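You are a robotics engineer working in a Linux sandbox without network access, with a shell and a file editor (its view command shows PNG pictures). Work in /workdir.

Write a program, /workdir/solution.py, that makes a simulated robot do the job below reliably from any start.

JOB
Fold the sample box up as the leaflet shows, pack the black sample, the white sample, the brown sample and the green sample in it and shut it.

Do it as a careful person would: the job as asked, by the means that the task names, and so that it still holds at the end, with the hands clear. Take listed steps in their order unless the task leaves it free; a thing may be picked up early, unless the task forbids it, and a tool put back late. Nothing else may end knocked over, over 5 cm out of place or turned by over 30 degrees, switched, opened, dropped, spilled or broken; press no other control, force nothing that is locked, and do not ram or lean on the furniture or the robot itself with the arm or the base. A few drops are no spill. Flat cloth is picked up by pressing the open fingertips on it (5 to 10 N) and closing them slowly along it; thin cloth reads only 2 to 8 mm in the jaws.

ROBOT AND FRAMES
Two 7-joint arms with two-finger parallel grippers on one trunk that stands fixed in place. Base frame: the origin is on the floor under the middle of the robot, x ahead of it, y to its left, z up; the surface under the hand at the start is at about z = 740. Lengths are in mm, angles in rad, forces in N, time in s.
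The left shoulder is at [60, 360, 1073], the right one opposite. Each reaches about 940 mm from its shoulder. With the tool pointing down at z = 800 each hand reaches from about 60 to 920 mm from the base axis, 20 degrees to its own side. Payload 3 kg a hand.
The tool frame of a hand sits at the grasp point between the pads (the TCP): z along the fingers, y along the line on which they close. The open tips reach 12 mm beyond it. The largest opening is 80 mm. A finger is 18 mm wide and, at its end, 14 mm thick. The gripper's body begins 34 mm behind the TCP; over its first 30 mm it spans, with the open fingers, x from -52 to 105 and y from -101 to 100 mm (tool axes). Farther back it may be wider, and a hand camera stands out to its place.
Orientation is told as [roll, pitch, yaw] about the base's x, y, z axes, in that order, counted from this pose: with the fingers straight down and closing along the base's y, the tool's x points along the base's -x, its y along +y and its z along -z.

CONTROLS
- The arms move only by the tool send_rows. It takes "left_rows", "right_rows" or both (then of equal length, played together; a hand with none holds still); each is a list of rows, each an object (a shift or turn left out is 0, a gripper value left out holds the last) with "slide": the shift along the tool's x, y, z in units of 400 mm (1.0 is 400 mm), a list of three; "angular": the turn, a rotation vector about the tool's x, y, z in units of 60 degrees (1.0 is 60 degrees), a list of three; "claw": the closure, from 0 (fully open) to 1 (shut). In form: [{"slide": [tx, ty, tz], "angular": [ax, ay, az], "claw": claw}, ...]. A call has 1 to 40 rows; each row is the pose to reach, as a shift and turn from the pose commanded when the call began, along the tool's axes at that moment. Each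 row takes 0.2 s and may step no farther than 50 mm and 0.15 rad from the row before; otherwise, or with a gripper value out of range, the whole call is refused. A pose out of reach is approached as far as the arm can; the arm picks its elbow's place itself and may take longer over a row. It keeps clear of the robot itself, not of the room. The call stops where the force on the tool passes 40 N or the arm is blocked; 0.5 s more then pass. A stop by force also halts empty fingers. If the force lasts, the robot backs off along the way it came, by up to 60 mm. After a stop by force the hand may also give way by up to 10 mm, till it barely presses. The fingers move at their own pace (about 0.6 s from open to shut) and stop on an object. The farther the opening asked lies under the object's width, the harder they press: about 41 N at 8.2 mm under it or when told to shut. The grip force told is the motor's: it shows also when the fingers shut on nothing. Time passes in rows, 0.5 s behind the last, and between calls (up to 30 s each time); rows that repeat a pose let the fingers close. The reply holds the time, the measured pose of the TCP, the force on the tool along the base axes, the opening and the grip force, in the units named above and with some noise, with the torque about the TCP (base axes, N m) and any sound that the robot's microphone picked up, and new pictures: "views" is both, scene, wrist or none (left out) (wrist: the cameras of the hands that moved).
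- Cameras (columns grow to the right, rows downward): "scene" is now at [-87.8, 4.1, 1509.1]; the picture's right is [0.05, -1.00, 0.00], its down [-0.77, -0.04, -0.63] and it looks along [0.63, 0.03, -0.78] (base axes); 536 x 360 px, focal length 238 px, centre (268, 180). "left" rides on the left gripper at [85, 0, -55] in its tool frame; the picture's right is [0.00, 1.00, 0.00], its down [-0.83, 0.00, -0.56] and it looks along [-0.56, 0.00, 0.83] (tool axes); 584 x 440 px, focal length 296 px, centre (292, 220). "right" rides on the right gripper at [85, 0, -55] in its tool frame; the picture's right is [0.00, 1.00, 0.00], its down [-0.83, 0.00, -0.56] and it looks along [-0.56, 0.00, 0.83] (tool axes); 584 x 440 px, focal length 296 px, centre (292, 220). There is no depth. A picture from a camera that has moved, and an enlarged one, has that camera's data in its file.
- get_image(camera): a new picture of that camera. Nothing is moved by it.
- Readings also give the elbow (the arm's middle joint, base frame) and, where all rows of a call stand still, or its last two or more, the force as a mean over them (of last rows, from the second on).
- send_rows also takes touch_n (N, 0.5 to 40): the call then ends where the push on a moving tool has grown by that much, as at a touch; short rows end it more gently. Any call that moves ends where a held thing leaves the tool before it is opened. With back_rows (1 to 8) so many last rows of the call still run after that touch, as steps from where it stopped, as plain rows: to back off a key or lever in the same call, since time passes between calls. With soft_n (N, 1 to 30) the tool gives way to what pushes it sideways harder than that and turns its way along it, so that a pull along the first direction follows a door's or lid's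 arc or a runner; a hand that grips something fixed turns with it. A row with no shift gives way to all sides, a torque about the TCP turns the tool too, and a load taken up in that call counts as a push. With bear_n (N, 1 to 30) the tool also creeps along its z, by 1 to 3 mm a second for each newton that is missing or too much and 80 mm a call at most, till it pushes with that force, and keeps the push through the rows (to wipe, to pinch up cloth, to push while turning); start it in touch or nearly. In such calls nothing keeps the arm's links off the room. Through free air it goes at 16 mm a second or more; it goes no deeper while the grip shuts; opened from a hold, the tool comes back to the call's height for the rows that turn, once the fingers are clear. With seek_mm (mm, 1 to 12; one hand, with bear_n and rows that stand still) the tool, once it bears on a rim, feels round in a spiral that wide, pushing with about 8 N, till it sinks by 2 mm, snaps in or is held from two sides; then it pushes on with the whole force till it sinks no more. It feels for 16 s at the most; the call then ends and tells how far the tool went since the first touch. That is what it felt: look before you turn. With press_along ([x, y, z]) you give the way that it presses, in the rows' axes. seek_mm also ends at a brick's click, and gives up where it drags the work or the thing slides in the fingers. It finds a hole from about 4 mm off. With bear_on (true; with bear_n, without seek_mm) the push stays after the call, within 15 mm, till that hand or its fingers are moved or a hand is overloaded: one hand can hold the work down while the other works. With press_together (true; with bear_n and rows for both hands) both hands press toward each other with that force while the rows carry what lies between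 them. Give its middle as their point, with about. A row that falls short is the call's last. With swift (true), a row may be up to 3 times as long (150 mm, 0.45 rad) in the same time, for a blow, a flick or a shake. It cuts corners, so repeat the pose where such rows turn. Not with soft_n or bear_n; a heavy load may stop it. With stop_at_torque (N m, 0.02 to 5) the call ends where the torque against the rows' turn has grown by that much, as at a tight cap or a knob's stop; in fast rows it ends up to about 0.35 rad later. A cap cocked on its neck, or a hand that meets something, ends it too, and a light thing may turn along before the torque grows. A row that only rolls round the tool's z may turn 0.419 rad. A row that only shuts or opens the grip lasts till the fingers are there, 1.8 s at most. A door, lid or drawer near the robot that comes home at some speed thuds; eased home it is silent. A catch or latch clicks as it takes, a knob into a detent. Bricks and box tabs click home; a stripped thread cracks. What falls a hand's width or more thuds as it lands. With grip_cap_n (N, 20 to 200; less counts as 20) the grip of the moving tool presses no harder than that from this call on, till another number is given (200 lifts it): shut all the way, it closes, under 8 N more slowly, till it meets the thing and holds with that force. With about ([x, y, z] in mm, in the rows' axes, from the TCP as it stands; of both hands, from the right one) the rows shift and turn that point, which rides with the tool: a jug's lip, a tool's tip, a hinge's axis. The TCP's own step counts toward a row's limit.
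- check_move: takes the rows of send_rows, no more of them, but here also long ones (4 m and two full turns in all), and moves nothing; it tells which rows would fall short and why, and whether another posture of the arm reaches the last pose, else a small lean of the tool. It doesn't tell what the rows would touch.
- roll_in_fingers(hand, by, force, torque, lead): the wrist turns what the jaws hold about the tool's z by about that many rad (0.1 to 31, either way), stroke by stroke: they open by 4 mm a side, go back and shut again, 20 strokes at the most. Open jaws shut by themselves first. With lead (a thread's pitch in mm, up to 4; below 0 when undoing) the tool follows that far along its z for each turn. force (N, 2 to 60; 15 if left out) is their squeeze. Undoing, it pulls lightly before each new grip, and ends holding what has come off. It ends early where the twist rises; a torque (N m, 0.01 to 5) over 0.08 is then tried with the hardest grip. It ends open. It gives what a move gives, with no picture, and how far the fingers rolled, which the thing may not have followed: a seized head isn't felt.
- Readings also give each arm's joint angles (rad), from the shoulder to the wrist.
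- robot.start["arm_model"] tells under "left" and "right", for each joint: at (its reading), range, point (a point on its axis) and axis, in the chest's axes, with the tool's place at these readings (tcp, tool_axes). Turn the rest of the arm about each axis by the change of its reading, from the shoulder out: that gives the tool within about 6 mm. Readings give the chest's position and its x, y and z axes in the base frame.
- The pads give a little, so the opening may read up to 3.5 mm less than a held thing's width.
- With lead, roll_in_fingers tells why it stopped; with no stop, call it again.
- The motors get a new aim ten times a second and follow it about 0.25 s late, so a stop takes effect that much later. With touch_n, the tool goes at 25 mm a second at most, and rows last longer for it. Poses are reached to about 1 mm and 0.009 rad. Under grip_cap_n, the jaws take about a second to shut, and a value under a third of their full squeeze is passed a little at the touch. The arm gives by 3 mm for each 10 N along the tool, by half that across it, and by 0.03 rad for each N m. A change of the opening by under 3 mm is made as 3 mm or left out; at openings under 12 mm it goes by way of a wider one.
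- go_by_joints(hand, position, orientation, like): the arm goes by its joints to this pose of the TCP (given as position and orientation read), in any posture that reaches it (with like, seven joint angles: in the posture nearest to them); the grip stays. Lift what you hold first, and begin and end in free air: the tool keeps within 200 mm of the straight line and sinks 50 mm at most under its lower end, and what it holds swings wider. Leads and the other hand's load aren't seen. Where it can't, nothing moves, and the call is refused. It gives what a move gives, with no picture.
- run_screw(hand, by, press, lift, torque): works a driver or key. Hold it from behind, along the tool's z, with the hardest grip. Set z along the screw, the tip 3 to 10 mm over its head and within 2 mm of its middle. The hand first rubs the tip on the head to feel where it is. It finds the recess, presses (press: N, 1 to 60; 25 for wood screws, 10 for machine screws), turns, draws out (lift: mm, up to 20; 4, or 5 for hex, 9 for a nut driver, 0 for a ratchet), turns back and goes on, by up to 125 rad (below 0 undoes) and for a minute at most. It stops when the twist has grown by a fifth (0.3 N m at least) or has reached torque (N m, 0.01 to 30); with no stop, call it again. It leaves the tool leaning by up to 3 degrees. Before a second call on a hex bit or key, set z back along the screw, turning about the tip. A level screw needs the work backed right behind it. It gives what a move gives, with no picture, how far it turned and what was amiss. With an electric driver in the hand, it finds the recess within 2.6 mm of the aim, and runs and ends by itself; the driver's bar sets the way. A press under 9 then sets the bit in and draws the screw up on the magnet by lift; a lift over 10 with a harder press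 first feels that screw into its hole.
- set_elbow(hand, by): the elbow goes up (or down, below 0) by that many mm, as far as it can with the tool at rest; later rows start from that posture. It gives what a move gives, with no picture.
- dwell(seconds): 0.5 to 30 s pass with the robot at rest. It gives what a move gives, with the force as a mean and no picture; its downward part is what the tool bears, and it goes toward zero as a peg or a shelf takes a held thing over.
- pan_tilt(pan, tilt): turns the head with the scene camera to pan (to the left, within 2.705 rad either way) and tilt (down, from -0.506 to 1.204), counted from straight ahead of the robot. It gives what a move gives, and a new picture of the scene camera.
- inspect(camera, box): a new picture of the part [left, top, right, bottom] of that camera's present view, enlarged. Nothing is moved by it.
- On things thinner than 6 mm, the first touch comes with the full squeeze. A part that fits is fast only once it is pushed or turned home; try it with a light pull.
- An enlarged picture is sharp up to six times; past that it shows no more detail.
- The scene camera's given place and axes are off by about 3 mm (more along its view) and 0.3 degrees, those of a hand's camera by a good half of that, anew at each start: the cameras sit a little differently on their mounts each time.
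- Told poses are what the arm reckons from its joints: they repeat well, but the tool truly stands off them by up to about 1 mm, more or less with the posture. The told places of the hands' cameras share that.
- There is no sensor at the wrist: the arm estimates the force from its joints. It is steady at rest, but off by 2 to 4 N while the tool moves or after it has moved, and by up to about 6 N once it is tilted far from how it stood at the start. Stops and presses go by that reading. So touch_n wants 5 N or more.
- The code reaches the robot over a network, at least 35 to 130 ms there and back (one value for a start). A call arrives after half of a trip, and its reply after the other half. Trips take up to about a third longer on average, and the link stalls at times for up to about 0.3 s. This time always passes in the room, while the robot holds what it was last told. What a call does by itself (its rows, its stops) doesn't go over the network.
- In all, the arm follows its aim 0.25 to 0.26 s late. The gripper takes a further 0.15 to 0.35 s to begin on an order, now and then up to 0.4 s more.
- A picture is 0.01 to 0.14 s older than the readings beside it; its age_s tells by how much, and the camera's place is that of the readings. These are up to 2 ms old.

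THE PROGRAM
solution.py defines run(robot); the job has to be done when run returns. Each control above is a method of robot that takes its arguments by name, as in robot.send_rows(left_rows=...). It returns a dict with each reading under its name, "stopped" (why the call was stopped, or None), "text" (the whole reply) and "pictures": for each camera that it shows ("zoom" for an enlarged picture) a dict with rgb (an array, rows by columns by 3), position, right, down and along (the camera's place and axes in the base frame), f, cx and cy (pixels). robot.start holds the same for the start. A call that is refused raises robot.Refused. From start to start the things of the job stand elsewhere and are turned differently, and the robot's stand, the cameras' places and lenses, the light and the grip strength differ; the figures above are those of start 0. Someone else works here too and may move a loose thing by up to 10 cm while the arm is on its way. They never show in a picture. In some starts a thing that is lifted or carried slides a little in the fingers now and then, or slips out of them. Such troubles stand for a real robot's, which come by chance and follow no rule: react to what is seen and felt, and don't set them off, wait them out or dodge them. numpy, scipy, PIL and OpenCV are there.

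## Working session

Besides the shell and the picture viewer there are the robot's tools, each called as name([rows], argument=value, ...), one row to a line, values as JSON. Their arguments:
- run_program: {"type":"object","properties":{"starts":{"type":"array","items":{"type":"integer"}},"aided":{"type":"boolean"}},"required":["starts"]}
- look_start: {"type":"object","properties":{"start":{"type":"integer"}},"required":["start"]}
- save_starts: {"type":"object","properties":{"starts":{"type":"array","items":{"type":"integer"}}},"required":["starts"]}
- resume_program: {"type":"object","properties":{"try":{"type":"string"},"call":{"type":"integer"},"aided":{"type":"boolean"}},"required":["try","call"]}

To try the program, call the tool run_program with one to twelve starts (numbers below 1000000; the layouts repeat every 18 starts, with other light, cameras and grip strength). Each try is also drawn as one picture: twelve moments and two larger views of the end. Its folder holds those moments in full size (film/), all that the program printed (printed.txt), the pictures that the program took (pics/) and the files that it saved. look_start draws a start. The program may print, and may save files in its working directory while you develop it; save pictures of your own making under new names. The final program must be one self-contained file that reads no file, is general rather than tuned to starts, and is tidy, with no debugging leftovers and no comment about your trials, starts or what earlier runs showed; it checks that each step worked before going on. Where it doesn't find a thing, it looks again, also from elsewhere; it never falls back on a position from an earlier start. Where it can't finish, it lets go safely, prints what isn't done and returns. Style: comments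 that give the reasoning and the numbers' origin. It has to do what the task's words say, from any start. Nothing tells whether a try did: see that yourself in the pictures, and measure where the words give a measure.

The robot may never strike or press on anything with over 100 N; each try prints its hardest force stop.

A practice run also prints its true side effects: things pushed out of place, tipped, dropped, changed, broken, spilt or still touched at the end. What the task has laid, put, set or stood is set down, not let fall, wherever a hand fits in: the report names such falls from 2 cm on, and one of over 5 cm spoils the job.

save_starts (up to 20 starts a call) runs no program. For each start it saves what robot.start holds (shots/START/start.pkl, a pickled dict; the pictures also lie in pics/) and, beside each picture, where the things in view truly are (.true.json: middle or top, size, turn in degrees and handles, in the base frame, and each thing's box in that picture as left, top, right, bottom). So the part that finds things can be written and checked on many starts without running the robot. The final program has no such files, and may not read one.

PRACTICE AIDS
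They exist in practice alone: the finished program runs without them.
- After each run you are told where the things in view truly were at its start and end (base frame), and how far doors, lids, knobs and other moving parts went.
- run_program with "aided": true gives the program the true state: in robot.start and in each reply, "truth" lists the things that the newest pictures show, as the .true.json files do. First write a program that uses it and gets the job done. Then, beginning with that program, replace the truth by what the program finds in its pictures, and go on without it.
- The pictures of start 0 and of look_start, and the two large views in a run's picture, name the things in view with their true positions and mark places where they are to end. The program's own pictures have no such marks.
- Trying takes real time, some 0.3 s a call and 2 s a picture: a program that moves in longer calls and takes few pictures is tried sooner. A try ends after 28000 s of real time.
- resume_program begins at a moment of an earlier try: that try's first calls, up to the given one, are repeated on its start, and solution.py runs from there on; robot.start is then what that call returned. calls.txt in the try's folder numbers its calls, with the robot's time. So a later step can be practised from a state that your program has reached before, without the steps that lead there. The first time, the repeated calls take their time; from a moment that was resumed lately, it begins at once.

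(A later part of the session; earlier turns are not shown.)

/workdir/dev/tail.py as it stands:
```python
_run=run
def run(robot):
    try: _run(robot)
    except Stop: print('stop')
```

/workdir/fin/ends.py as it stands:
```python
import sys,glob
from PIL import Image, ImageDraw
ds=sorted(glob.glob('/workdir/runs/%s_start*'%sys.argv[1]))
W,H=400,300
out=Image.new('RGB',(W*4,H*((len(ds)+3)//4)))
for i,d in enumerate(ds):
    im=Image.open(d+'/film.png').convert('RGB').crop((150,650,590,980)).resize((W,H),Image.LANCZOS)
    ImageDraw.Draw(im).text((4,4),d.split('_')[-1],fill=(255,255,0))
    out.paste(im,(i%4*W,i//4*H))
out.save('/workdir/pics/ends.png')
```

```bash
cd /workdir/fin; sed -n 690,1010p f6_job.py
```

```text
        """Roll the front wall up and the inner wall over and down, with the open hand.  The back
        of the inner finger lifts and pushes; then the pad of the outer one stands against the
        front wall while the inner one rakes the inner wall down."""
        gap = rim.gap

        def pushing(where, lean=0):
            return wall_pose(rim, where, lean, FINGER + gap / 2, gap)

        def astride(where, lean, opening):
            return wall_pose(rim, where, lean, -opening / 2, opening)

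        def push(poses, hold=0):
            # The stiffest card resists with 28 N.
            self.go_freely(worker, poses, newtons=32, hold=hold)

        def look(held, free):
            """The box creeps a few mm under each push, and the fingers must find it to 2.  The
            front wall's angles are those at which it is held now, and would rest if let go."""
            self.eyes.angles["front wall"], rim.hinge[:2] = held, hinge
            with contextlib.suppress(Trouble):
                self.eyes.look(hands=[-worker], within=[0])
            self.eyes.angles["front wall"] = free

        hinge, begun = rim.hinge[:2].copy(), self.eyes.angles["front wall"]
        if begun:
            self.lower(worker, pushing((98, 8)))
        else:
            self.raise_strip(worker, rim)
            self.eyes.angles.update({"wall top": None, "inner wall": None})
            look(7, 7)
        # Pushed from below its raised edge, the strip buckles at the wall's top first: the finger
        # stays 5 to 10 under the arc about that crease, and then carries the bent strip over.
        way = [pushing(where) for where in ((93, 8), (87, 9), (83, 20), (76.5, 34), (69, 44),
                                            (61, 51), (52, 55.5), (42.5, 57.5))]
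        way += [pushing(wall_end(wall, 72, 36), wall - 18) for wall in (26, 34, 42, 50)]
        if begun < 45:
            push(way + [pushing(wall_end(wall, 72, 35), 35) for wall in (58, 66, 73)])
            look(74, 50)
            # The outer finger comes in low, lest it land on top of a wall that lags behind.
            push([astride((20, 34), 35, gap), astride((13, 32.5), 35, 36)])
        else:
            # Rolled once before, the strip curls away under the inner finger: the outer one pushes.
            push(way + [astride((45, 26), 35, gap), astride((10, 28), 35, gap)])
            look(74, 50)
        # The wall top's crease has to take its whole bend first, or the tabs will hang too high.
        # For that the finger presses within about 20 of it, and the wall stays a little short of
        # upright: pressed against the ears it would swing them in, under the inner wall.
        push([astride((7.5, 30.5), 35, 32), astride((5, 26), 35, 32)])
        push([astride((3, 21.5), 30, 32)], 1)
        push([astride((2.5, 21.5), 20, 37)], 1)
        push([astride((2.5, 21.5), 0, 37)])
        # The hand moves before the jaws close, or the outer one would shove the box.
        for opening, z in ((33, 16.8), (29, 13.5), (25, 12.2)):
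            pose = astride((3, z), 0, opening)
            push([pose._replace(gap=None), pose], 2)

    def lock_front(self, worker, rim, guard):
        """Squeeze the two walls together till the tabs click into the floor.  The tabs drag on
        the floor, so the hand rocks to walk them along, and the other hand only keeps the floor
        from lifting."""
        floor = self.where(-worker)[2]
        self.arms.ease_off()
        self.go(-worker, [guard._replace(point=vec(*guard.point[:2], floor + 2))], step=4)
        clicks = self.arms.clicks

        def rock(lean):
            opening = self.arms.opening(worker)
            opening = max(opening - 2, 10) if opening > 12 else opening
            self.go(worker, [wall_pose(rim, (2, 12), lean, -opening / 2, 0)], turn=0.04,
                    grip_cap_n=200)

        for _ in range(12):
            for lean in (4, 8, 4, 0):
                rock(lean)
            # The walls may have left the jaws, or the inner one may lie across them.
            if not 2 * CARD < self.arms.opening(worker) < 26:
                break
            if self.arms.opening(worker) < 12:
                for lean in (-4, -8, -4, 0):
                    rock(lean)
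            if self.arms.clicks - clicks >= 2:
                break
        opening = self.arms.opening(worker)
        self.go(worker, [wall_pose(rim, (2, 12), 0, -opening / 2, opening + 21)], hold=3)
        self.lift(worker, 110)
        if self.arms.clicks == clicks:
            raise Trouble("the tabs did not click")
        self.eyes.angles.update({"front wall": 90, "wall top": 80, "inner wall": 99,
                                 "left front ear": 90, "right front ear": 90})
        self.eyes.look(hands=[worker], loose=["left side", "right side", "front wall"])

    # ----------------------------------------------------------------- packing

    def pack_step(self, colour):
        # A full box is heavy to slide by one wall, so it is only packed where it can be shut too.
        return Step(f"{colour} sample", lambda: self.pack(colour),
                    {RIGHT: [slot_pose(other, 17) for other in COLOURS]}, then=self.shut_step())

    def pack(self, colour):
        try:
            grip = self.fetch(colour)
        except OutOfReach as trouble:
            # Sliding the box would not help here.
            raise Trouble(trouble) from trouble
        try:
            if grip:
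                self.put_in(colour)
        except Trouble:
            if self.arms.holds_sample(RIGHT):
                # So high that it clears the walls even if it hangs by one end.
                self.lay_back(grip, CARRY - GRIP_HEIGHT + SAMPLE[0])
            raise

    def fetch(self, colour):
        """Take a sample by its long sides and return that grip.  One that slipped or was moved
        may lie too close to a wall or to another for that; it is first taken by its ends and laid
        back on the board.  Returns None if it can only be left lying in the box."""
        eyes = self.eyes
        for by_ends in (False, True, False):
            sample = self.locate(colour)
            # In the box there is less room for the fingers than on the board.
            inside = (np.abs(eyes.box.to_own(sample.origin)[:2]) < 90).all()
            grip = grip_pose(colour, sample, 80 if by_ends else 53 if inside else 60)
            if self.take(grip):
                if not by_ends:
                    return grip
                eyes.around.samples[colour] = eyes.home_of(colour)
                self.lay_back(grip_pose(colour, eyes.home_of(colour), 80), CARRY)
            self.lift(RIGHT)
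        if not lies_packed(sample, eyes.box, self.unpacked()[1:]):
            raise Trouble("there is no room for the fingers beside it")

    def locate(self, colour):
        """A sample as the hand's camera sees it from above: where the head saw it, else wherever
        it may have stayed or fallen.  A patch of sun can take its score down to 0.4, so in the end
        a faint likeness will do where it is expected."""
        eyes = self.eyes
        expected = list(filter(None, (eyes.around.samples.get(colour), eyes.home_of(colour))))
        on_the_way = [Frame(*eyes.box.to_base((u, 15, 0))[:2], eyes.box.yaw) for u in (200, 40)]
        for spots, reach, least in ((expected + on_the_way, 140, SURE), (expected, 21, 0.3)):
            for spot in spots:
                sample = self.survey(colour, spot, reach, least)
                if sample:
                    return sample
        raise Trouble("it is not to be seen")

    def survey(self, colour, spot, reach, least):
        """Look for a sample about this spot, and again until the camera is right above it."""
        for _ in range(3):
            with contextlib.suppress(OutOfReach):       # a look from nearby will do
                self.arms.move({RIGHT: [survey_pose(colour, spot)]}, hold=1)
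            view = self.eyes.from_hand(RIGHT)
            sample = self.eyes.sample_in(view, colour, spot.origin, reach, [BOARD[2], CARD], least)
            if not sample or np.linalg.norm((sample.origin - spot.origin)[:2]) < 15:
                return sample
            spot = sample
        return None

    def take(self, grip):
        """Lower the open fingers around a sample and shut them, unless they meet something."""
        arms = self.arms
        arms.move({RIGHT: [raised(grip, TABLE + 100), raised(grip, TABLE + 62)]}, step=30)
        grip = grip._replace(point=grip.point + arms.lag(RIGHT) * (1, 1, 0))
        arms.move({RIGHT: [raised(grip, TABLE + 58), grip]}, step=GENTLY, touch_n=10)
        # Half the sample's height between the fingers is enough to hold it.
        if arms.pose(RIGHT).point[2] > grip.point[2] + 8:
            return False
        arms.set_gap(RIGHT, 0, grip_cap_n=200)
        if not arms.holds_sample(RIGHT):
            arms.set_gap(RIGHT, min(max(arms.opening(RIGHT) + 8, 53), 80))
            raise Trouble("the fingers did not close on its sides")
        return True

    def put_in(self, colour):
        arms, eyes = self.arms, self.eyes
        point, axes, _ = raised(arms.aim[RIGHT], TABLE + CARRY)
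        arms.move({RIGHT: [Pose(point, axes)]}, step=15, holding=True)
        over = slot_pose(colour, CARRY)
        if self.where(RIGHT)[0] > 150:
            # Sideways out of the row on the board, and into the box along its own row: so it
            # never hangs over another sample.
            gate = eyes.box.pose(over._replace(point=vec(150, *over.point[1:])))
            along = axes[:, 0] * (1, 1, 0)
            aside = point + along * np.clip((gate.point - point) @ along, -75, 75)
            far, bearing = polar(aside - shoulder(RIGHT))
            aside[:2] -= max(far - UPRIGHT_REACH, 0) * ray(bearing)
            self.carry_sample(colour, [Pose(aside, axes), gate])
        for _ in range(3):
            box = eyes.box
            self.carry_sample(colour, [box.pose(over)])
            eyes.look(hands=[RIGHT])
            if eyes.box.distance(box) < 10:
                break
        # Down to just over the other samples, and on with the arm's lag taken out.
        if self.go(RIGHT, [slot_pose(colour, CARRY - 6), slot_pose(colour, 42)], step=5, touch_n=6,
                   holding=True) or not arms.holds_sample(RIGHT):
            raise Trouble("it did not go down between the walls")
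        slot = slot_pose(colour, 38)
        slot = eyes.box.pose(slot._replace(point=slot.point + self.lag(RIGHT) * (1, 1, 0)))
        floor = TABLE + CARD + GRIP_HEIGHT
        self.feel_down(RIGHT, [slot], floor - 4)
        if arms.pose(RIGHT).point[2] > floor + 13 or not arms.holds_sample(RIGHT):
            raise Trouble("it did not go down to the floor")
        self.finished.add(f"{colour} sample")
        arms.set_gap(RIGHT, SAMPLE[1] + 4.5)

    def carry_sample(self, colour, way):
        """One that has slid and hangs down would shove the box along unfelt, so it is looked at.
        Its outline may just be too faint, so it is taken anew for that only once."""
        self.arms.move({RIGHT: way}, step=30, holding=True)
        if colour not in self.retaken and not self.eyes.sample_is_seated(colour):
            self.retaken.add(colour)
            raise Trouble("it has slid in the fingers")

    def lay_back(self, grip, height):
        self.lift(RIGHT, height)
        self.arms.move({RIGHT: [raised(grip._replace(gap=None), TABLE + height)]}, step=30,
                       holding=True)
        self.set_down(RIGHT, grip.point[2] - 3)

    def feel_down(self, side, way, lowest):
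        """Lower a sample from the end of this way until it rests."""
        point, axes, _ = way[-1]
        self.arms.move({side: way + [Pose(vec(*point[:2], lowest), axes)]}, step=GENTLY, touch_n=6,
                       holding=True)

    def set_down(self, side, lowest):
        self.feel_down(side, [self.arms.aim[side]._replace(gap=None)], lowest)
        self.arms.set_gap(side, min(self.arms.opening(side) + 9, 80))

    # ----------------------------------------------------------------- shutting

    def shut_step(self):
        hands = {side: [wing_pose(side, *state) for state in
                        ((0, 0, 128), (20, 4, 94), (45, 9, 94), (87, 30, 94), (87, 76, 110))]
                 for side in SIDES}
        hands[LEFT] += [aside_pose(LEFT), lid_top_pose(50), lid_top_pose(90)]
        hands[RIGHT].append(aside_pose(RIGHT))
        # The hands lean toward the shoulders, which folds the arms tighter than in other steps.
        return Step("lid", self.shut, hands, FLOOR_CORNERS, ["back wall", "lid"], (-108, -72), 330)

    def carry(self, states, **options):
        return self.go_both({side: [wing_pose(side, *state) for state in states] for side in SIDES},
                            **options)

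    def shut(self):
        angles = self.eyes.angles
        # After a try that failed, the wings may be in already.
        if angles["back wall"] + angles["lid"] < 160:
            self.swing_lid(angles["back wall"], angles["lid"])
        else:
            self.come({side: aside_pose(side) for side in SIDES})
        self.press_lid()
        self.check_lid()

    def swing_lid(self, wall, lid):
        """Both hands squeeze the wings in and carry the lid over by them, so that the wings go down
        inside the sides.  The back wall rises first; the lid's own crease follows by a fifth."""
        wide = 107 + 35 * cos(min(self.eyes.angles[f"{NAME[side]} wing"] for side in SIDES))
        beside = {side: wing_pose(side, wall, lid, wide) for side in SIDES}
        self.come(beside)
        self.go_both({side: [raised(pose, 62)] for side, pose in beside.items()}, step=30)
        if self.carry([(wall, lid, wide)], step=5, touch_n=12):
            raise Trouble("a hand met something beside the wings")
        self.carry([(wall, lid, 94)], step=4)
        upright, over = (85, max(lid, 17), 94), (87, max(lid, 48), 94)
        self.carry([*np.linspace((wall, lid, 94), upright, 20)[1:],
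                    *np.linspace(upright, over, 7)[1:]], step=10)
        if self.carry(np.linspace(over, (87, 78, 94), 7)[1:], step=8, touch_n=10):
            raise Trouble("a wing did not go in")
        self.carry([(87, 78, 96), (87, 76, 110)], step=6)
        self.go_both({side: [aside_pose(side)] for side in SIDES}, step=12)

    def press_lid(self):
        self.go(LEFT, [lid_top_pose(50)])
        self.go(LEFT, [lid_top_pose(60), lid_top_pose(72)], step=5)
        self.go(LEFT, [lid_top_pose(81), lid_top_pose(90), lid_top_pose(92)], step=5, touch_n=10)
        if self.where(LEFT)[2] > lid_top_pose(87).point[2]:
            # The flap stands on the front wall: ease off and push it in.
            self.go(LEFT, [lid_top_pose(72)], step=5)
            self.go(RIGHT, [flap_push_pose(-130, 100), flap_push_pose(-100, 64)])
            self.go(RIGHT, [flap_push_pose(-69, 64)], step=5, touch_n=8)
            self.go(LEFT, [lid_top_pose(81)], step=5, touch_n=10)
            self.go(RIGHT, [flap_push_pose(-100, 80), flap_push_pose(-130, 110)])
            self.go(LEFT, [lid_top_pose(90), lid_top_pose(92)], step=5, touch_n=12)
            if self.where(LEFT)[2] > lid_top_pose(87).point[2]:
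                raise Trouble("it does not go down")
        self.arms.wait(10)      # the creases lose some of their spring

    def check_lid(self):
        """The finger has felt the lid down.  It has stayed so if its print does not move.  The
        arm may hide the print from the head, so the hand's camera is asked too."""
        eyes = self.eyes
        held = [eyes.lid_print(view, 92) for view in eyes.box_views(eyes.box, [LEFT])]
        self.lift(LEFT, 130)
        self.arms.wait(5)
        views = eyes.box_views(eyes.box, [LEFT])

        def agreement(lid):
            return np.vdot(held, [eyes.lid_print(view, lid) for view in views])

        if max(range(94, 60, -1), key=agreement) < 86:
            raise Trouble("it does not stay shut")


def run(robot):
    job = Job(robot)
    try:
        job.get_ready()
        job.do()
    except (Trouble, robot.Refused) as trouble:
        left = [name for name in ALL_STEPS if name not in job.finished]
        print(f"Stopped: {trouble}.  Not done: {', '.join(left)}.")
        try:
            job.let_go()
            job.park()
        except (Trouble, robot.Refused) as further:
            print("The hands could not be parked:", further)
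```

```bash
cd /workdir/fin; cat f1_core.py
```

```text
"""Fold the sample box, pack the four stone samples in it and shut it.

The box is a die-cut blank of 3 mm card that lies flat, inside up.  One hand pins it with shut
fingertips while the other bends a panel; card springs back, so each crease is bent well past
the angle at which it is to stay.  Every step starts from a fresh look, is checked by camera,
touch or ear, and is tried again if it failed.  Where the leaflet or the sample board leaves a
hand no room, the blank is first slid to a better place by one of its side walls.

Lengths are in mm and angles in degrees.  The box's own frame has its origin on the table under
the middle of the floor, u to the right, v toward the lid and z up.
"""
import contextlib
import itertools
import math
import re
from collections import Counter, namedtuple

import cv2
import numpy as np
from scipy.ndimage import uniform_filter1d
from scipy.sparse import csr_matrix
from scipy.sparse.csgraph import dijkstra
from scipy.spatial import cKDTree
from scipy.spatial.transform import Rotation

TABLE = 740.0
LEFT, RIGHT = -1, 1
SIDES = (LEFT, RIGHT)
NAME = {LEFT: "left", RIGHT: "right"}


class Trouble(Exception):
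    """A step did not go as it should."""


class OutOfReach(Trouble):
    """An arm was stopped by its joints' ends, the robot's body or the other arm."""


# --------------------------------------------------------------------------- geometry

def vec(*values):
    return np.array(values, float)


def sin(degrees):
    return np.sin(np.radians(degrees))


def cos(degrees):
    return np.cos(np.radians(degrees))


def ray(degrees):
    return vec(cos(degrees), sin(degrees))


def polar(point):
    return math.hypot(*point[:2]), math.degrees(math.atan2(point[1], point[0]))


def wrap(degrees, middle=0.0, period=360.0):
    return (degrees - middle + period / 2) % period + middle - period / 2


def turned(axis, degrees):
    return Rotation.from_rotvec(np.radians(degrees) * np.asarray(axis, float)).as_matrix()


UP = vec(0, 0, 1)
FINGERS_DOWN = np.diag([-1.0, 1.0, -1.0])

# A hand's pose: TCP, tool axes as columns, and the opening of the jaws (None leaves it).
Pose = namedtuple("Pose", "point axes gap", defaults=(None,))


def tool_axes(camera_side, fingers=(0, 0, -1)):
    """Tool axes from the way the fingers point and the side on which the hand's camera is."""
    z = vec(*fingers) / np.linalg.norm(fingers)
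    x = vec(*camera_side) - z * np.dot(camera_side, z)
    x /= np.linalg.norm(x)
    return np.column_stack([x, np.cross(z, x), z])


class Frame:
    """The place and turn of something that lies on the table, or `height` above it."""

    def __init__(self, x, y, yaw, height=0.0):
        self.place = vec(x, y, yaw)
        self.origin = vec(x, y, TABLE + height)
        self.yaw = float(yaw)
        self.axes = turned(UP, yaw)

    def to_base(self, points):
        return self.origin + np.asarray(points, float) @ self.axes.T

    def to_own(self, points):
        return (np.asarray(points, float) - self.origin) @ self.axes

    def pose(self, own):
        return Pose(self.to_base(own.point), self.axes @ own.axes, own.gap)

    def distance(self, other, radius=150):
        """About how far a point at this radius moves between the two frames."""
        turn = np.radians(wrap(self.yaw - other.yaw))
        return np.linalg.norm(self.origin - other.origin) + radius * abs(turn)


def placed(points, places):
    """Own points of a thing (n, 3) in the base frame for each of its places (m, 3): (m, n, 3)."""
    x, y, yaw = (np.asarray(places, np.float32)[:, i, None] for i in range(3))
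    u, v, z = np.asarray(points, np.float32).T[:3]
    c, s = cos(yaw), sin(yaw)
    return np.stack([x + c * u - s * v, y + s * u + c * v, 0 * x + z + TABLE], -1)


def grid(*ranges):
    return np.stack(np.meshgrid(*ranges, indexing="ij"), -1).reshape(-1, len(ranges))


def in_parts(score, places):
    """Score many places a few thousand at a time, to spare memory."""
    return np.concatenate([score(places[i:i + 3000]) for i in range(0, len(places), 3000)])


def span(half, step):
    return np.arange(-(half // step), half // step + 1) * step


# --------------------------------------------------------------------------- the arms

def hand_yaw(side, axes):
    """The hand's yaw, counted within the wrist's range (about 70 +- 160 toward its own side)."""
    return wrap(np.degrees(math.atan2(-axes[1, 0], -axes[0, 0])), 70 * side)


def pointing_down(yaw):
    return turned(UP, yaw) @ FINGERS_DOWN


def in_step(ways):
    """Make the hands' ways equally long: the one that is done first waits."""
    longest = max(map(len, ways.values()))
    return {side: way + way[-1:] * (longest - len(way)) for side, way in ways.items()}


def cut_up(starts, ways, step, turn):
    """Cut the hands' ways (of equal length) into poses at most `step` mm and `turn` rad apart."""
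    poses, now = {side: [] for side in ways}, starts
    for goals in zip(*ways.values()):
        goals = dict(zip(ways, goals))
        shifts = {side: goals[side].point - now[side].point for side in ways}
        turns = {side: Rotation.from_matrix(now[side].axes.T @ goals[side].axes).as_rotvec()
                 for side in ways}
        count = max(1, *(math.ceil(max(np.linalg.norm(shifts[side]) / step,
                                       np.linalg.norm(turns[side]) / turn) - 1e-6)
                         for side in ways))
        for side in ways:
            for share in np.arange(1, count + 1) / count:
                part = Rotation.from_rotvec(turns[side] * share).as_matrix()
                poses[side].append(Pose(now[side].point + shifts[side] * share,
                                        now[side].axes @ part, goals[side].gap))
        now = goals
    return poses


class Arms:
    """Turns lists of poses in the base frame into rows, and keeps the robot's last reply."""

    def __init__(self, robot):
        self.robot = robot
        self.reply = robot.start
        self.offset = dict.fromkeys(SIDES, np.zeros(3))     # of the true TCP from the reckoned one
        self.aim = {side: self.pose(side) for side in SIDES}
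        self.pressing = set()
        self.clicks = 0

    def reading(self, side, what):
        return np.array(self.reply[f"{NAME[side]}_{what}"], float)

    def pose(self, side):
        turn = Rotation.from_euler("xyz", self.reading(side, "orientation"))
        return Pose(self.reading(side, "position") + self.offset[side],
                    turn.as_matrix() @ FINGERS_DOWN)

    def force(self, side):
        return self.reading(side, "ft_force")

    def opening(self, side):
        return float(self.reading(side, "gripper_width"))

    def holds_sample(self, side):
        return (np.abs(SAMPLE[:2] - self.opening(side)).min() < 5
                and self.reading(side, "finger_force") > 8)

    def note(self, reply, reset=()):
        self.reply = reply
        for line in reply["text"].splitlines():
            if line.startswith("heard"):
                self.clicks += line.count("click")
        for side in reset:
            self.aim[side] = self.pose(side)

    def wait(self, seconds):
        self.note(self.robot.dwell(seconds=seconds))

    def row(self, side, pose):
        start = self.aim[side]
        turn = Rotation.from_matrix(start.axes.T @ pose.axes).as_rotvec(degrees=True)
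        row = {"slide": ((pose.point - start.point) @ start.axes / 400).tolist(),
               "angular": (turn / 60).tolist()}
        if pose.gap is not None:
            row["claw"] = float(np.clip(1 - pose.gap / 80, 0, 1))
        return row

    def move(self, ways, step=45, turn=0.145, hold=0, holding=False, **options):
        """Follow the ways {hand: poses}, at most `step` mm and `turn` rad a row, and rest `hold`
        rows at the end.  Tells whether a touch (option touch_n) ended the move early."""
        poses = {side: way + way[-1:] * hold
                 for side, way in cut_up(self.aim, ways, step, turn).items()}
        done, total, restarts = 0, len(next(iter(poses.values()))), 0
        while done < total:
            part = {side: way[done:done + 40] for side, way in poses.items()}
            rows = {f"{NAME[side]}_rows": [self.row(side, pose) for pose in way]
                    for side, way in part.items()}
            reply = self.robot.send_rows(**rows, **options)
            why = reply["stopped"] or ""
            short = "out of reach" in reply["text"]
            self.aim.update({side: way[-1] for side, way in part.items()})
            self.note(reply, SIDES if why else ways if short or "bear_n" in options else ())
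            if "left the tool" in why and not holding and restarts < 8:
                # Card that slides between open fingers counts as held and lost: just go on.
                restarts += 1
                done += int(re.search(r"row (\d+)", why).group(1)) - 1
            elif "as much as was asked" in why:
                return True
            elif why:
                raise Trouble(why)
            elif short and any(np.linalg.norm(self.aim[side].point - way[-1].point) > 4
                               for side, way in part.items()):
                raise OutOfReach("a hand cannot reach its place")
            else:
                done += 40
        return False

    def set_gap(self, side, gap, **options):
        self.move({side: [self.aim[side]._replace(gap=gap)]}, hold=2, **options)

    def can_follow(self, ways):
        rows = {f"{NAME[side]}_rows": [self.row(side, pose) for pose in way]
                for side, way in ways.items()}
        return "fall short" not in self.robot.check_move(**rows)["text"]

    def lag(self, side):
        """By how much friction or a load keeps the hand off its aim; to be added to the next."""
        return np.clip(self.aim[side].point - self.pose(side).point, -4, 4)

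    def bear(self, side, newtons):
        self.move({side: [self.aim[side]]}, hold=6, bear_n=newtons, bear_on=True)
        self.pressing.add(side)

    def ease_off(self):
        """Lift the hands that press.  The push may have crept, so the pose is read anew."""
        while self.pressing:
            side = self.pressing.pop()
            point, axes, _ = self.aim[side]
            self.move({side: [Pose(point + 22 * UP, axes)]}, step=6)
            self.aim[side] = self.pose(side)

    def by_joints(self, side, point, yaw, like):
        self.note(self.robot.go_by_joints(hand=NAME[side], position=list(map(float, point)),
                                          orientation=[0, 0, math.radians(yaw)],
                                          like=list(map(float, like))), [side])
```

```bash
cd /workdir/fin; sed -n 1,330p f6_job.py
```

```text
# --------------------------------------------------------------------------- the job

ALL_STEPS = ("left side", "right side", "right ears", "left ears", "front wall", "flap",
             "right wing", "left wing", *(f"{colour} sample" for colour in COLOURS), "lid")
SURE = 0.55             # a sample's score; shadows and corners of the box get up to a half


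class Eyes:
    """Takes the pictures and keeps track of the box and of what stands about it."""

    def __init__(self, robot, arms):
        self.robot, self.arms = robot, arms
        self.errors = {camera: np.zeros(8) for camera in ("scene", "left", "right")}
        self.head = self.box = None
        self.wood = {}
        self.angles = dict.fromkeys(PANELS, 0.0)
        self.around = Surroundings()

    def as_view(self, reply, key, camera):
        return View(reply["pictures"][key], camera, self.errors[camera], limb_spheres(self.arms))

    def turn_head(self, pan, tilt):
        self.head = self.as_view(self.robot.pan_tilt(pan=pan, tilt=tilt), "scene", "scene")

    def from_hand(self, side):
        return self.as_view(self.robot.get_image(camera=NAME[side]), NAME[side], NAME[side])

    def zoom(self, points):
        pixels = np.clip(self.head.project(np.asarray(points, float)), 0, self.head.size)
        part = [*pixels.min(0).tolist(), *pixels.max(0).tolist()]
        if min(part[2] - part[0], part[3] - part[1]) < 10:
            raise Trouble("what is looked for lies outside the head camera's view")
        return self.as_view(self.robot.inspect(camera="scene", box=part), "zoom", "scene")

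    def overview(self):
        corners = grid((190, 1000), (-450, 750), [TABLE])
        return self.zoom(np.vstack([corners, (900, 300, TABLE + LEAFLET[2])]))

    def box_views(self, box, hands=()):
        marks = folded_marks(self.angles)[0][::10]
        near = marks[:, None] + grid((-30, 30), (-30, 30), (0, 30))
        return [self.zoom(box.to_base(near.reshape(-1, 3)))] + [self.from_hand(s) for s in hands]

    def look(self, hands=(), scan=(), loose=(), within=(0, 140, 400)):
        """Find the box near its last place, else farther about.  The panels in `scan` are sought
        at every angle, those in `loose` near their last.  A right fit finds over 0.7 of the
        edges, or less where faces lie in shade; a wrong one stays under a half."""
        best = (0,)
        for reach in within:
            box, angles = self.box, dict(self.angles)
            if reach:
                box = search_box(self.overview(), box, angles,
                                 places_around(box.place, reach, 14, reach / 3, 6))
            views = self.box_views(box, hands)
            box = fit_box(views, box, angles, reaches=(10, 6, 4))[0]
            for name in scan:
                family = [name, *(child for child in children(name) if child not in scan)]
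                angles[name] = scan_angle(views, box, angles, name, family)
            box, angles, share = fit_box(views, box, angles, [*scan, *loose],
                                         reaches=(5, 3, 2.5, 2.5))
            best = max(best, (share, box, angles, views), key=lambda fit: fit[0])
            if best[0] > (0.53 if reach else 0.7):
                break
        if best[0] <= 0.53:
            raise Trouble("the box is not to be seen in the shape that it should have")
        _, self.box, self.angles, views = best
        return views

    def lid_print(self, view, lid):
        """The fine pattern of the print on the lid's front half, were the lid at this angle."""
        points = [(u, *lid_point(90, lid, along, -CARD / 2))
                  for along in range(70, 150) for u in span(90, 2)]
        light = view.read(view.logs[..., 1], self.box.to_base(points)).reshape(80, -1)
        pattern = np.nan_to_num(light[2:] - light[:-2])
        return pattern / (np.linalg.norm(pattern) + 1e-9)

    def find_blank(self):
        view = self.overview()
        anywhere = grid(np.arange(260, 860, 16), np.arange(-400, 600, 16), np.arange(-180, 180, 6))
        self.box = search_box(view, Frame(520, 100, -90), self.angles, anywhere)
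        self.look()
        self.around.edge = find_table_edge(view, self.box.origin[0] - 60)
        for view in (view, self.from_hand(RIGHT)):
            # Most of the table is bare, so the median is the wood's colour in that camera.
            table = self.around.edge.to_base(grid(np.arange(30, 550, 10), span(500, 10), [0]))
            self.wood[view.camera] = np.nanmedian(view.read(view.logs, table), 0)

    def look_around(self, colours):
        """Find the leaflet, the board and those samples that are not yet packed."""
        view, around = self.overview(), self.around
        places = (places_around(around.leaflet.place, 130, 13, 20, 5) if around.leaflet else
                  grid(np.arange(450, 1100, 16), np.arange(-600, 900, 16), span(45, 5) - 90))
        leaflet, score = find_leaflet(view, places)
        if score > 0.15:
            around.leaflet = leaflet
        if len(colours) > 2:
            places = (places_around(around.board.place, 130, 13, 32, 8) if around.board else
                      grid(np.arange(280, 920, 16), span(600, 16), np.arange(-180, 180, 8)))
            board, score = find_board(view, colour_maps(view, self.wood), colours, places)
            if score > 0.55:
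                around.board = board
        if not around.leaflet or not around.board:
            raise Trouble("the leaflet or the sample board is not to be seen")
        around.samples = {}
        close = colours and self.zoom(around.board.to_base(grid((-90, 90), (-190, 190), [20])))
        for colour in colours:
            home = self.home_of(colour).origin
            sample = self.sample_in(close, colour, home, 21, [BOARD[2]])
            if not sample:
                # One that was moved lies near its home, one that slipped on the way to the box.
                middle = (home + self.box.origin) / 2
                reach = np.abs(home - middle).max() + 130
                wide = self.zoom(middle + grid((-reach, reach), (-reach, reach), [0]))
                sample = self.sample_in(wide, colour, middle, reach, [CARD])
            if sample:
                around.samples[colour] = sample

    def home_of(self, colour):
        """A sample's place in the row on the board."""
        board = self.around.board
        x, y, _ = board.to_base(place_on_board(colour))
        return Frame(x, y, board.yaw, BOARD[2])

    def sample_in(self, view, colour, near, reach, heights, least=SURE):
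        """The sample within this reach, lying at one of these heights, or None."""
        likeness = colour_maps(view, self.wood)[colour]
        places = places_around(near * (1, 1, 0), reach, 7, 90, 15)
        sample, score = max((find_sample(view, likeness, height, places) for height in heights),
                            key=lambda found: found[1])
        return sample if score > least else None

    def sample_is_seated(self, colour):
        picture = self.robot.get_image(camera="right")["pictures"]["right"]
        whole = View(picture, "right", self.errors["right"], limbs=np.zeros((0, 4)))
        return sits_in_fingers(whole, self.arms.pose(RIGHT), OFF_MIDDLE[colour])


class Job:
    # Parked hands leave the table in view of the head, and the elbows stand out so that the
    # wrists can pass each other.  The posture is the same for both (mirrored) arms.
    PARK = {side: own_side_pose(side, 400, 560, 190, 60) for side in SIDES}
    POSTURE = (-2.46, 0.63, 1.85, 2.67, -0.83, 0.87, -0.98)

    def __init__(self, robot):
        self.robot, self.arms = robot, Arms(robot)
        self.eyes = Eyes(robot, self.arms)
        self.finished, self.retaken = set(), set()
        self.elbows = {}
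        self.busy_with = None

    # ----------------------------------------------------------------- moving about the box

    def go(self, side, poses, **options):
        return self.go_both({side: poses}, **options)

    def go_both(self, ways, **options):
        return self.arms.move({side: [self.eyes.box.pose(pose) for pose in way]
                               for side, way in ways.items()}, **options)

    def go_freely(self, side, poses, step=5, newtons=12, **options):
        if self.go(side, poses, step=step, touch_n=newtons, **options):
            raise Trouble(f"the {NAME[side]} hand met something on its way")

    def where(self, side):
        return self.eyes.box.to_own(self.arms.pose(side).point)

    def lag(self, side):
        return self.arms.lag(side) @ self.eyes.box.axes

    def way_out(self, side, pose):
        """From the parking place to a pose.  The hand swings round its arm's base, which keeps it
        off the robot's body, and then goes outward; it swings farther first if that takes it past
        the leaflet with more room."""
        base, park = shoulder(side), self.PARK[side]
        radius, start = polar(park.point - base)
        yaws = hand_yaw(side, park.axes), hand_yaw(side, pose.axes)
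        ways = []
        for extra in (0, 8, 16, 24):
            end = polar(pose.point - base)[1] + side * extra
            way = [Pose(vec(*base[:2] + radius * ray(start + share * (end - start)),
                            park.point[2] + share / 2 * (pose.point[2] - park.point[2])),
                        pointing_down(np.interp(share, (0, 1), yaws)), pose.gap)
                   for share in (1 / 3, 2 / 3, 1)]
            leg = [hand_spheres(pose._replace(point=point - TABLE * UP))
                   for point in np.linspace(way[-1].point, pose.point, 12)]
            room = self.eyes.around.gap(np.vstack(leg), np.zeros((1, 3)))[0]
            ways.append((min(room, AMPLE) - extra / 8, way + [pose]))
        return max(ways, key=lambda one: one[0])[1]

    def ways_out(self, poses):
        """The ways of one hand or both.  The one that has to reach farther goes ahead, unless the
        hands then come closer on the way than they are at its end."""
        ways = {side: self.way_out(side, pose) for side, pose in poses.items()}
        if len(ways) == 1:
            return ways
        enough = min(hands_apart(*poses.values()) - 2, AMPLE)

        def room(plan):
            rows = cut_up(self.PARK, plan, 30, 0.2)
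            return min(enough, *map(hands_apart, rows[LEFT], rows[RIGHT]))

        order = sorted(ways, key=lambda side: polar(poses[side].point - shoulder(side))[0])
        return max((in_step({**ways, late: [self.PARK[late]] * wait + ways[late]})
                    for wait in (1, 2, 4) for late in order), key=room)

    def lift(self, side, height=HOVER):
        point, axes, _ = self.arms.aim[side]
        if point[2] < TABLE + height - 5:
            self.arms.move({side: [Pose(vec(*point[:2], TABLE + height), axes)]}, step=20)

    def park(self):
        self.arms.ease_off()
        try:
            self.withdraw(SIDES)
        except Trouble:
            # One arm may be in the other's way: whichever can leave goes first.
            for side in SIDES * 2:
                with contextlib.suppress(Trouble):
                    self.withdraw([side])
            for side in filter(self.is_out, SIDES):
                self.unwind(side)

    def is_out(self, side):
        return np.linalg.norm(self.arms.aim[side].point - self.PARK[side].point) > 20

    def unwind(self, side):
        """An arm with a joint at its end gets away by its joints alone.  On such a way the hand
        may sink by 50, so it first rises as far as it can."""
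        with contextlib.suppress(Trouble):
            self.lift(side, 280)
        if self.arms.pose(side).point[2] < TABLE + 115:
            raise Trouble(f"the {NAME[side]} arm is stuck")
        self.take_posture(side)

    def withdraw(self, sides):
        out = list(filter(self.is_out, sides))
        for side in out:
            self.lift(side)
        if out:
            ways = self.ways_out({side: self.arms.aim[side] for side in out})
            self.arms.move({side: way[-2::-1] + [self.PARK[side]] for side, way in ways.items()})
        # The elbows wander with every round trip.
        for side in out:
            if np.linalg.norm(self.arms.reading(side, "elbow") - self.elbows[side]) > 35:
                self.take_posture(side)

    def take_posture(self, side):
        """The robot finds no way to this posture from some poses, so others are tried too."""
        for other in ((400, 560, 190, 60), (450, 480, 300, 30), (380, 420, 330, 80), None):
            try:
                self.arms.by_joints(side, self.PARK[side].point, 60 * side, self.POSTURE)
                break
            except self.robot.Refused:
                if not other:
                    raise
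                self.arms.move({side: [own_side_pose(side, *other)]})
        self.elbows[side] = self.arms.reading(side, "elbow")

    def come(self, poses):
        """Bring the parked hands above these poses, and see that the box is still there."""
        box = self.eyes.box
        above = {side: box.pose(raised(pose)) for side, pose in poses.items()}
        self.arms.move(self.ways_out(above))
        self.eyes.look(hands=poses)
        if self.eyes.box.distance(box) > 10:
            raise Trouble("the box has been moved")

    def lower(self, side, pose):
        """Go over a pose and down to it, feeling the way from the walls' height on."""
        self.lift(side, 70)
        self.go(side, [raised(pose, 70), raised(pose, 62)], step=30)
        self.go_freely(side, [pose])

    def pin(self, side, pose):
        """Hold the card down, hard enough that it does not slide while a crease is bent."""
        self.lower(side, pose)
        # The arm may stand 3 mm off what it was told, and pressing has to begin in touch.
        idle, depth = self.arms.force(side)[2], self.where(side)[2] - (TIP + CARD - 2)
        for _ in range(4):
            self.go(side, [pose._replace(point=pose.point - depth * UP)], step=1.2)
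            if self.arms.force(side)[2] - idle > 4:
                return self.arms.bear(side, 28)
            depth += 1.5
        raise Trouble("the card was not felt under the fingers")

    # ----------------------------------------------------------------- getting ready

    def get_ready(self):
        self.arms.move({side: [own_side_pose(side, 440, 340, 280, 60)] for side in SIDES})
        for side in SIDES:
            self.take_posture(side)
        for pan, tilt in ((0.15, 0.87), (0.3, 0.8), (-0.1, 0.95)):
            self.eyes.turn_head(pan, tilt)
            try:
                self.eyes.find_blank()
                self.eyes.look_around(COLOURS)
                break
            except Trouble as trouble:
                print("Looking again:", trouble)
        else:
            raise Trouble("the things of the job were not found")
        for _ in range(3):
            if self.calibrate():
                return
        raise Trouble("the cameras do not agree on where the box is")

    def calibrate(self):
        """Each hand looks at the flat blank twice, turned far in between.  The error of its
        camera's mount turns along while the blank does not, which tells the two apart; the arms
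        and the head camera are then matched to each other by the blank."""
        eyes = self.eyes
        box, views = eyes.box, []
        for side in SIDES:
            for yaw in (-10 * side, 130 * side):
                pose = self.viewpoint(yaw)
                way = [pose] if self.is_out(side) else self.way_out(side, pose)
                self.arms.move({side: way}, hold=2)
                views.append(eyes.from_hand(side))
            self.park()
        views += eyes.look()
        if eyes.box.distance(box) > 3:
            eyes.look_around(COLOURS)
            return False
        eyes.box, _, share = fit_box(views, eyes.box, eyes.angles, cameras=list(eyes.errors),
                                     reaches=(12, 12, 8, 8, 5, 5, 3, 2.5, 2.5))
        self.arms.offset = {side: vec(*eyes.errors[NAME[side]][6:], 0) for side in SIDES}
        self.arms.aim = {side: self.arms.pose(side) for side in SIDES}
        return share > 0.7
```

```bash
cd /workdir/fin; cat tail.py; cat xs/hang.py; cat mk.py; cat ed.py; python3 ends.py 114
```

```text
# ======================================================= development harness
import pickle, base64, time, traceback, json
LOG=open('log.txt','w',buffering=1)
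JL=open('joints.txt','w',buffering=1)
def f0(a,n=0): return '('+','.join(f'{float(x):.{n}f}' for x in np.ravel(a))+')'
def L(*a): print(*a,file=LOG)
class Proxy:
    def __init__(s,r,n0=0):
        s.r=r; s.start=r.start; s.Refused=r.Refused; s.n=n0; s.truth={}; s.job=None; s.t=0; s.np=0; s.samples=[]; s.head=None
    def __getattr__(s,name):
        def call(**k):
            try: rep=getattr(s.r,name)(**k)
            except s.r.Refused as e:
                L('  REFUSED',name,str(e)[:300]); raise
            if name=='check_move': s.n+=1; return rep
            s.n+=1; s.t=rep.get('t',s.t)
            s.np+=len(rep.get('pictures') or {})
            T=rep.get('truth'); T=T.get('things') if isinstance(T,dict) else T
            if T and name in('inspect','get_image','pan_tilt'):
                for t in T:
                    if t['name']!='sample': s.truth[t['name']]=t
                s.samples=[t for t in T if t['name']=='sample']
            if name in('send_rows','dwell','go_by_joints','set_elbow'):
                JL.write('%d %s %s\n'%(s.n,f0(rep['left_joint angles'],3),f0(rep['right_joint angles'],3)))
                o={a:b for a,b in k.items() if not a.endswith('_rows') and a not in('like','position','orientation')}
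                hs=[h for h in('left','right') if h+'_rows' in k or name!='send_rows']; ph=[NAME[q] for q in (s.job.arms.pressing if s.job else ()) if NAME[q] not in hs]
                B=s.job.eyes.box if s.job else None
                d=' '.join('%s%s F%s w%.1f'%(h[0].upper(),f0(B.to_own(rep[h+'_position']+s.job.arms.offset[LEFT if h=='left' else RIGHT]) if B else rep[h+'_position'],1),f0(np.array(rep[h+'_ft_force'])@B.axes if B else rep[h+'_ft_force']),rep[h+'_gripper_width']) for h in hs)
                d+=''.join(' pin%.0f'%rep[h+'_ft_force'][2] for h in ph)
                n=len(k.get('left_rows') or k.get('right_rows') or [])
                extra=[l for l in rep['text'].splitlines() if l.startswith('heard') or 'reach' in l or 'short' in l]
                L('  #%d %.0f'%(s.n,s.t),name[:5],n or '',o or '',d,('STOP '+rep['stopped'][:110]) if rep['stopped'] else '',' '.join(extra)[:200])
            return rep
        return call
TN={n:'sample box '+n.replace('wing','lid wing').replace('flap','lid flap') for n in PANELS}
def short(n): return ''.join(w[0] for w in n.split()) if ' ' in n else n
def instrument(job,P):
    E=job.eyes; look=E.look; g=globals(); fit=g['fit_box']; last={}
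    def fit2(*a,**k):
        r=fit(*a,**k); last.setdefault('s',[]).append(r[2]); return r
    g['fit_box']=fit2
    def cmp():
        t=P.truth.get('sample box'); s=''
        if t: s='err '+f0(np.r_[E.box.place[:2]-t['centre'][:2],wrap(E.box.yaw-t['yaw'])],1)
        A=[]
        for n in PANELS:
            tr=P.truth.get(TN[n],{}).get('now')
            a=E.angles[n] if E.angles[n] is not None else np.nan
            if not abs(a)<=3 or (tr and abs(tr)>3): A.append('%s %.0f'%(short(n),a)+('/%.0f'%tr if tr is not None else ''))
        return f0(E.box.place,1)+' '+s+' '+', '.join(A)
    def look2(*a,**k):
        last['s']=[]; t=time.process_time()
        try: return look(*a,**k)
        finally: L(' LOOK #%d p%d'%(P.n,P.np),'share',f0(last['s'][1::2],2),cmp(),'cpu %.1f'%(time.process_time()-t))
    E.look=look2
    la=E.look_around
    def la2(c):
        t=time.process_time(); la(c); A=E.around; lf=P.truth.get('box leaflet')
        d=[min((np.hypot(*(v.place[:2]-q['centre'][:2])) for q in getattr(P,'samples',[])),default=-1) for v in A.samples.values()]
        L(' AROUND p%d leaflet'%P.np,f0(A.leaflet.place),f0(np.r_[lf['centre'][:2],lf['yaw']]) if lf else '','board',f0(A.board.place),'edge',f0(A.edge.place),'samples',' '.join(k[:2]+f0(v.place) for k,v in A.samples.items()),f0(d),'cpu %.1f'%(time.process_time()-t))
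    E.look_around=la2
    fs=g['find_sample']; si=E.sample_in; sc=[]
    def fs2(*a):
        r=fs(*a); sc.append(r); return r
    g['find_sample']=fs2
    def si2(view,colour,near,reach,heights,least=SURE):
        sc.clear(); r=si(view,colour,near,reach,heights,least)
        if view.camera!='scene' or reach>30 or not r or sc[0][1]<0.62:
            def er(f):
                if not P.samples: return ''
                q=min(P.samples,key=lambda q:np.hypot(*(f.place[:2]-q['centre'][:2]))); e=f.to_own(q['centre'])
                return 'err'+f0([e[0],e[1],wrap(f.yaw-q['yaw'],0,180)],1)+' z%.0f'%(q['centre'][2]-TABLE-10)
            L(' SAMPLE #%d p%d'%(P.n,P.np),colour,view.camera,'reach %.0f'%reach,' '.join('h%.0f %.2f %s %s'%(f.origin[2]-TABLE,s,f0(f.place),er(f)) for f,s in sc))
        return r
    E.sample_in=si2
    cal=job.calibrate
    def cal2():
        last['s']=[]; r=cal(); L(' CALIB',r,f0(last['s'][-1:],2),cmp(),{k:f0(v,2) for k,v in E.errors.items()}); return r
    job.calibrate=cal2
    mr=job.make_room
    def mr2():
        save(job,P); st=mr(); L('STEP #%d t=%.0f'%(P.n,P.t),st.name,[NAME[h] for h in st.hands],'room %.0f'%job.room_at(st,E.box),'elbows',f0(job.arms.reading(LEFT,'elbow')),f0(job.arms.reading(RIGHT,'elbow')))
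        if st.name==UNTIL: raise SystemExit
        return st
    job.make_room=mr2
    so=E.around.strike_off
    def so2(st,b): L('STRIKE #%d'%P.n,st.name,[NAME[h] for h in st.hands],f0(b.place)); so(st,b)
    E.around.strike_off=so2
    dr=job.drag
    def dr2(hand,grip,way):
        L('DRAG #%d'%P.n,NAME[hand],f0(grip.point),f0(way[0]),'->',f0(way[-1])); dr(hand,grip,way)
    job.drag=dr2
    lp=E.lid_print; pat={}
    def lp2(v,lid):
        r=lp(v,lid); c=v.camera
        if c not in pat or (lid==92 and pat[c]['last']==61): pat[c]=dict(v=r,s={})
        else:
            pat[c]['s'][lid]=np.vdot(pat[c]['v'],r)
            if lid==61: L('LID',c,{k:round(float(x),2) for k,x in sorted(pat[c]['s'].items(),key=lambda q:-q[1])[:4]},'seen %.2f'%(pat[c]['v']!=0).mean())
        pat[c]['last']=lid
        return r
    E.lid_print=lp2
    sf=g['sits_in_fingers']
    def sf2(view,hand,m):
        r=sf(view,hand,m); d={}
        exec(SEAT_SRC,g,d); L(' SEAT #%d p%d'%(P.n,P.np),r,'%.2f'%d['sits_in_fingers'](view,hand,m)); return r
    g['sits_in_fingers']=sf2
    pr=print
    def print2(*a,**k):
        if 'file' not in k: pr('PRINT #%d'%P.n,*a,file=LOG)
        pr(*a,**k)
    g['print']=print2
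def fr(f): return None if f is None else (*f.place,f.origin[2]-TABLE)
def save(job,P):
    E=job.eyes; A=E.around
    d=dict(box=fr(E.box),angles=E.angles,errors={k:list(v) for k,v in E.errors.items()},wood={k:list(v) for k,v in E.wood.items()},edge=fr(A.edge),leaflet=fr(A.leaflet),board=fr(A.board),samples={k:fr(v) for k,v in A.samples.items()},finished=sorted(job.finished),elbows={k:list(v) for k,v in job.elbows.items()},head=P.head,n=P.n)
    json.dump(d,open('state_%d.json'%P.n,'w'),default=float)
def restore(job,d):
    E=job.eyes; A=E.around
    E.box=Frame(*d['box']); E.angles=d['angles']; E.wood={k:np.array(v) for k,v in d['wood'].items()} if isinstance(d['wood'],dict) else dict.fromkeys(('scene','right'),np.array(d['wood'])); job.finished=set(d['finished'])
    for k,v in d['errors'].items(): E.errors[k][:len(v)]=v
    job.arms.offset={s:vec(*E.errors[NAME[s]][6:],0) for s in SIDES}; job.arms.aim={s:job.arms.pose(s) for s in SIDES}
    A.edge,A.leaflet,A.board=(Frame(*d[k]) for k in('edge','leaflet','board')); A.samples={k:Frame(*v) for k,v in d['samples'].items()}
    job.elbows={int(k):np.array(v) for k,v in d['elbows'].items()}
    E.turn_head(*d['head'])
def run(robot):
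    P=Proxy(robot,STATE['n'] if STATE else 0); job=Job(P); P.job=job; instrument(job,P); t0=time.time()
    th=job.eyes.turn_head
    def th2(*a): P.head=a; th(*a)
    job.eyes.turn_head=th2
    try:
        if STATE: restore(job,STATE)
        else: job.get_ready()
        CUSTOM(job,P)
    except SystemExit: pass
    except Trouble as e:
        L('PRINT stopped',e); job.let_go(); job.park()
    except Exception:
        L(traceback.format_exc()); print(traceback.format_exc()[-400:])
    L('END #%d t=%.0f real=%.0f'%(P.n,P.t,time.time()-t0),sorted(job.finished))
def CUSTOM(job,P): job.do()
def CUSTOM(job,P):
    take=job.take; offs={'white':43,'brown':-44}
    def take2(grip):
        c=job.unpacked()[0]; d=offs.pop(c,0)
        L('TAKE',c,d)
        return take(grip._replace(point=grip.point+d*grip.axes[:,0]+(6 if d else 0)*UP))
    job.take=take2
    job.do()
#!/usr/bin/env python3
# mk.py [final] [until=name] [state=path] [extra=file]
import sys,os,json
o=dict(a.split('=',1) if '=' in a else (a,1) for a in sys.argv[1:])
src=''.join(open('/workdir/fin/'+f).read() for f in sorted(os.listdir('/workdir/fin')) if f[0]=='f' and f[1].isdigit() and f.endswith('.py'))
if 'final' not in o:
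    src+=open('/workdir/fin/tail.py').read()+'UNTIL=%r\nSTATE=%r\n'%(o.get('until'),json.load(open(o['state'])) if 'state' in o else None)
    v=open('/workdir/fin/f3_vision.py').read(); src+='SEAT_SRC=%r\n'%v[v.index('def sits_in_fingers'):].replace(' > 0.125','')
    if 'extra' in o: src+=open(o['extra']).read()
compile(src,'s','exec'); open('/workdir/solution.py','w').write(src); print(len(src.splitlines()),'lines')
def sub(f,a,b,n=1):
    s=open(f).read(); assert s.count(a)>=1,(f,a)
    if n==1: assert s.count(a)==1,(f,a,s.count(a))
    open(f,'w').write(s.replace(a,b))
def between(f,a,b,new):
    s=open(f).read(); i=s.index(a); j=s.index(b,i); open(f,'w').write(s[:i]+new+s[j:])
C,M,V,P,O,J='f1_core.py f2_model.py f3_vision.py f4_plan.py f5_poses.py f6_job.py'.split()
```

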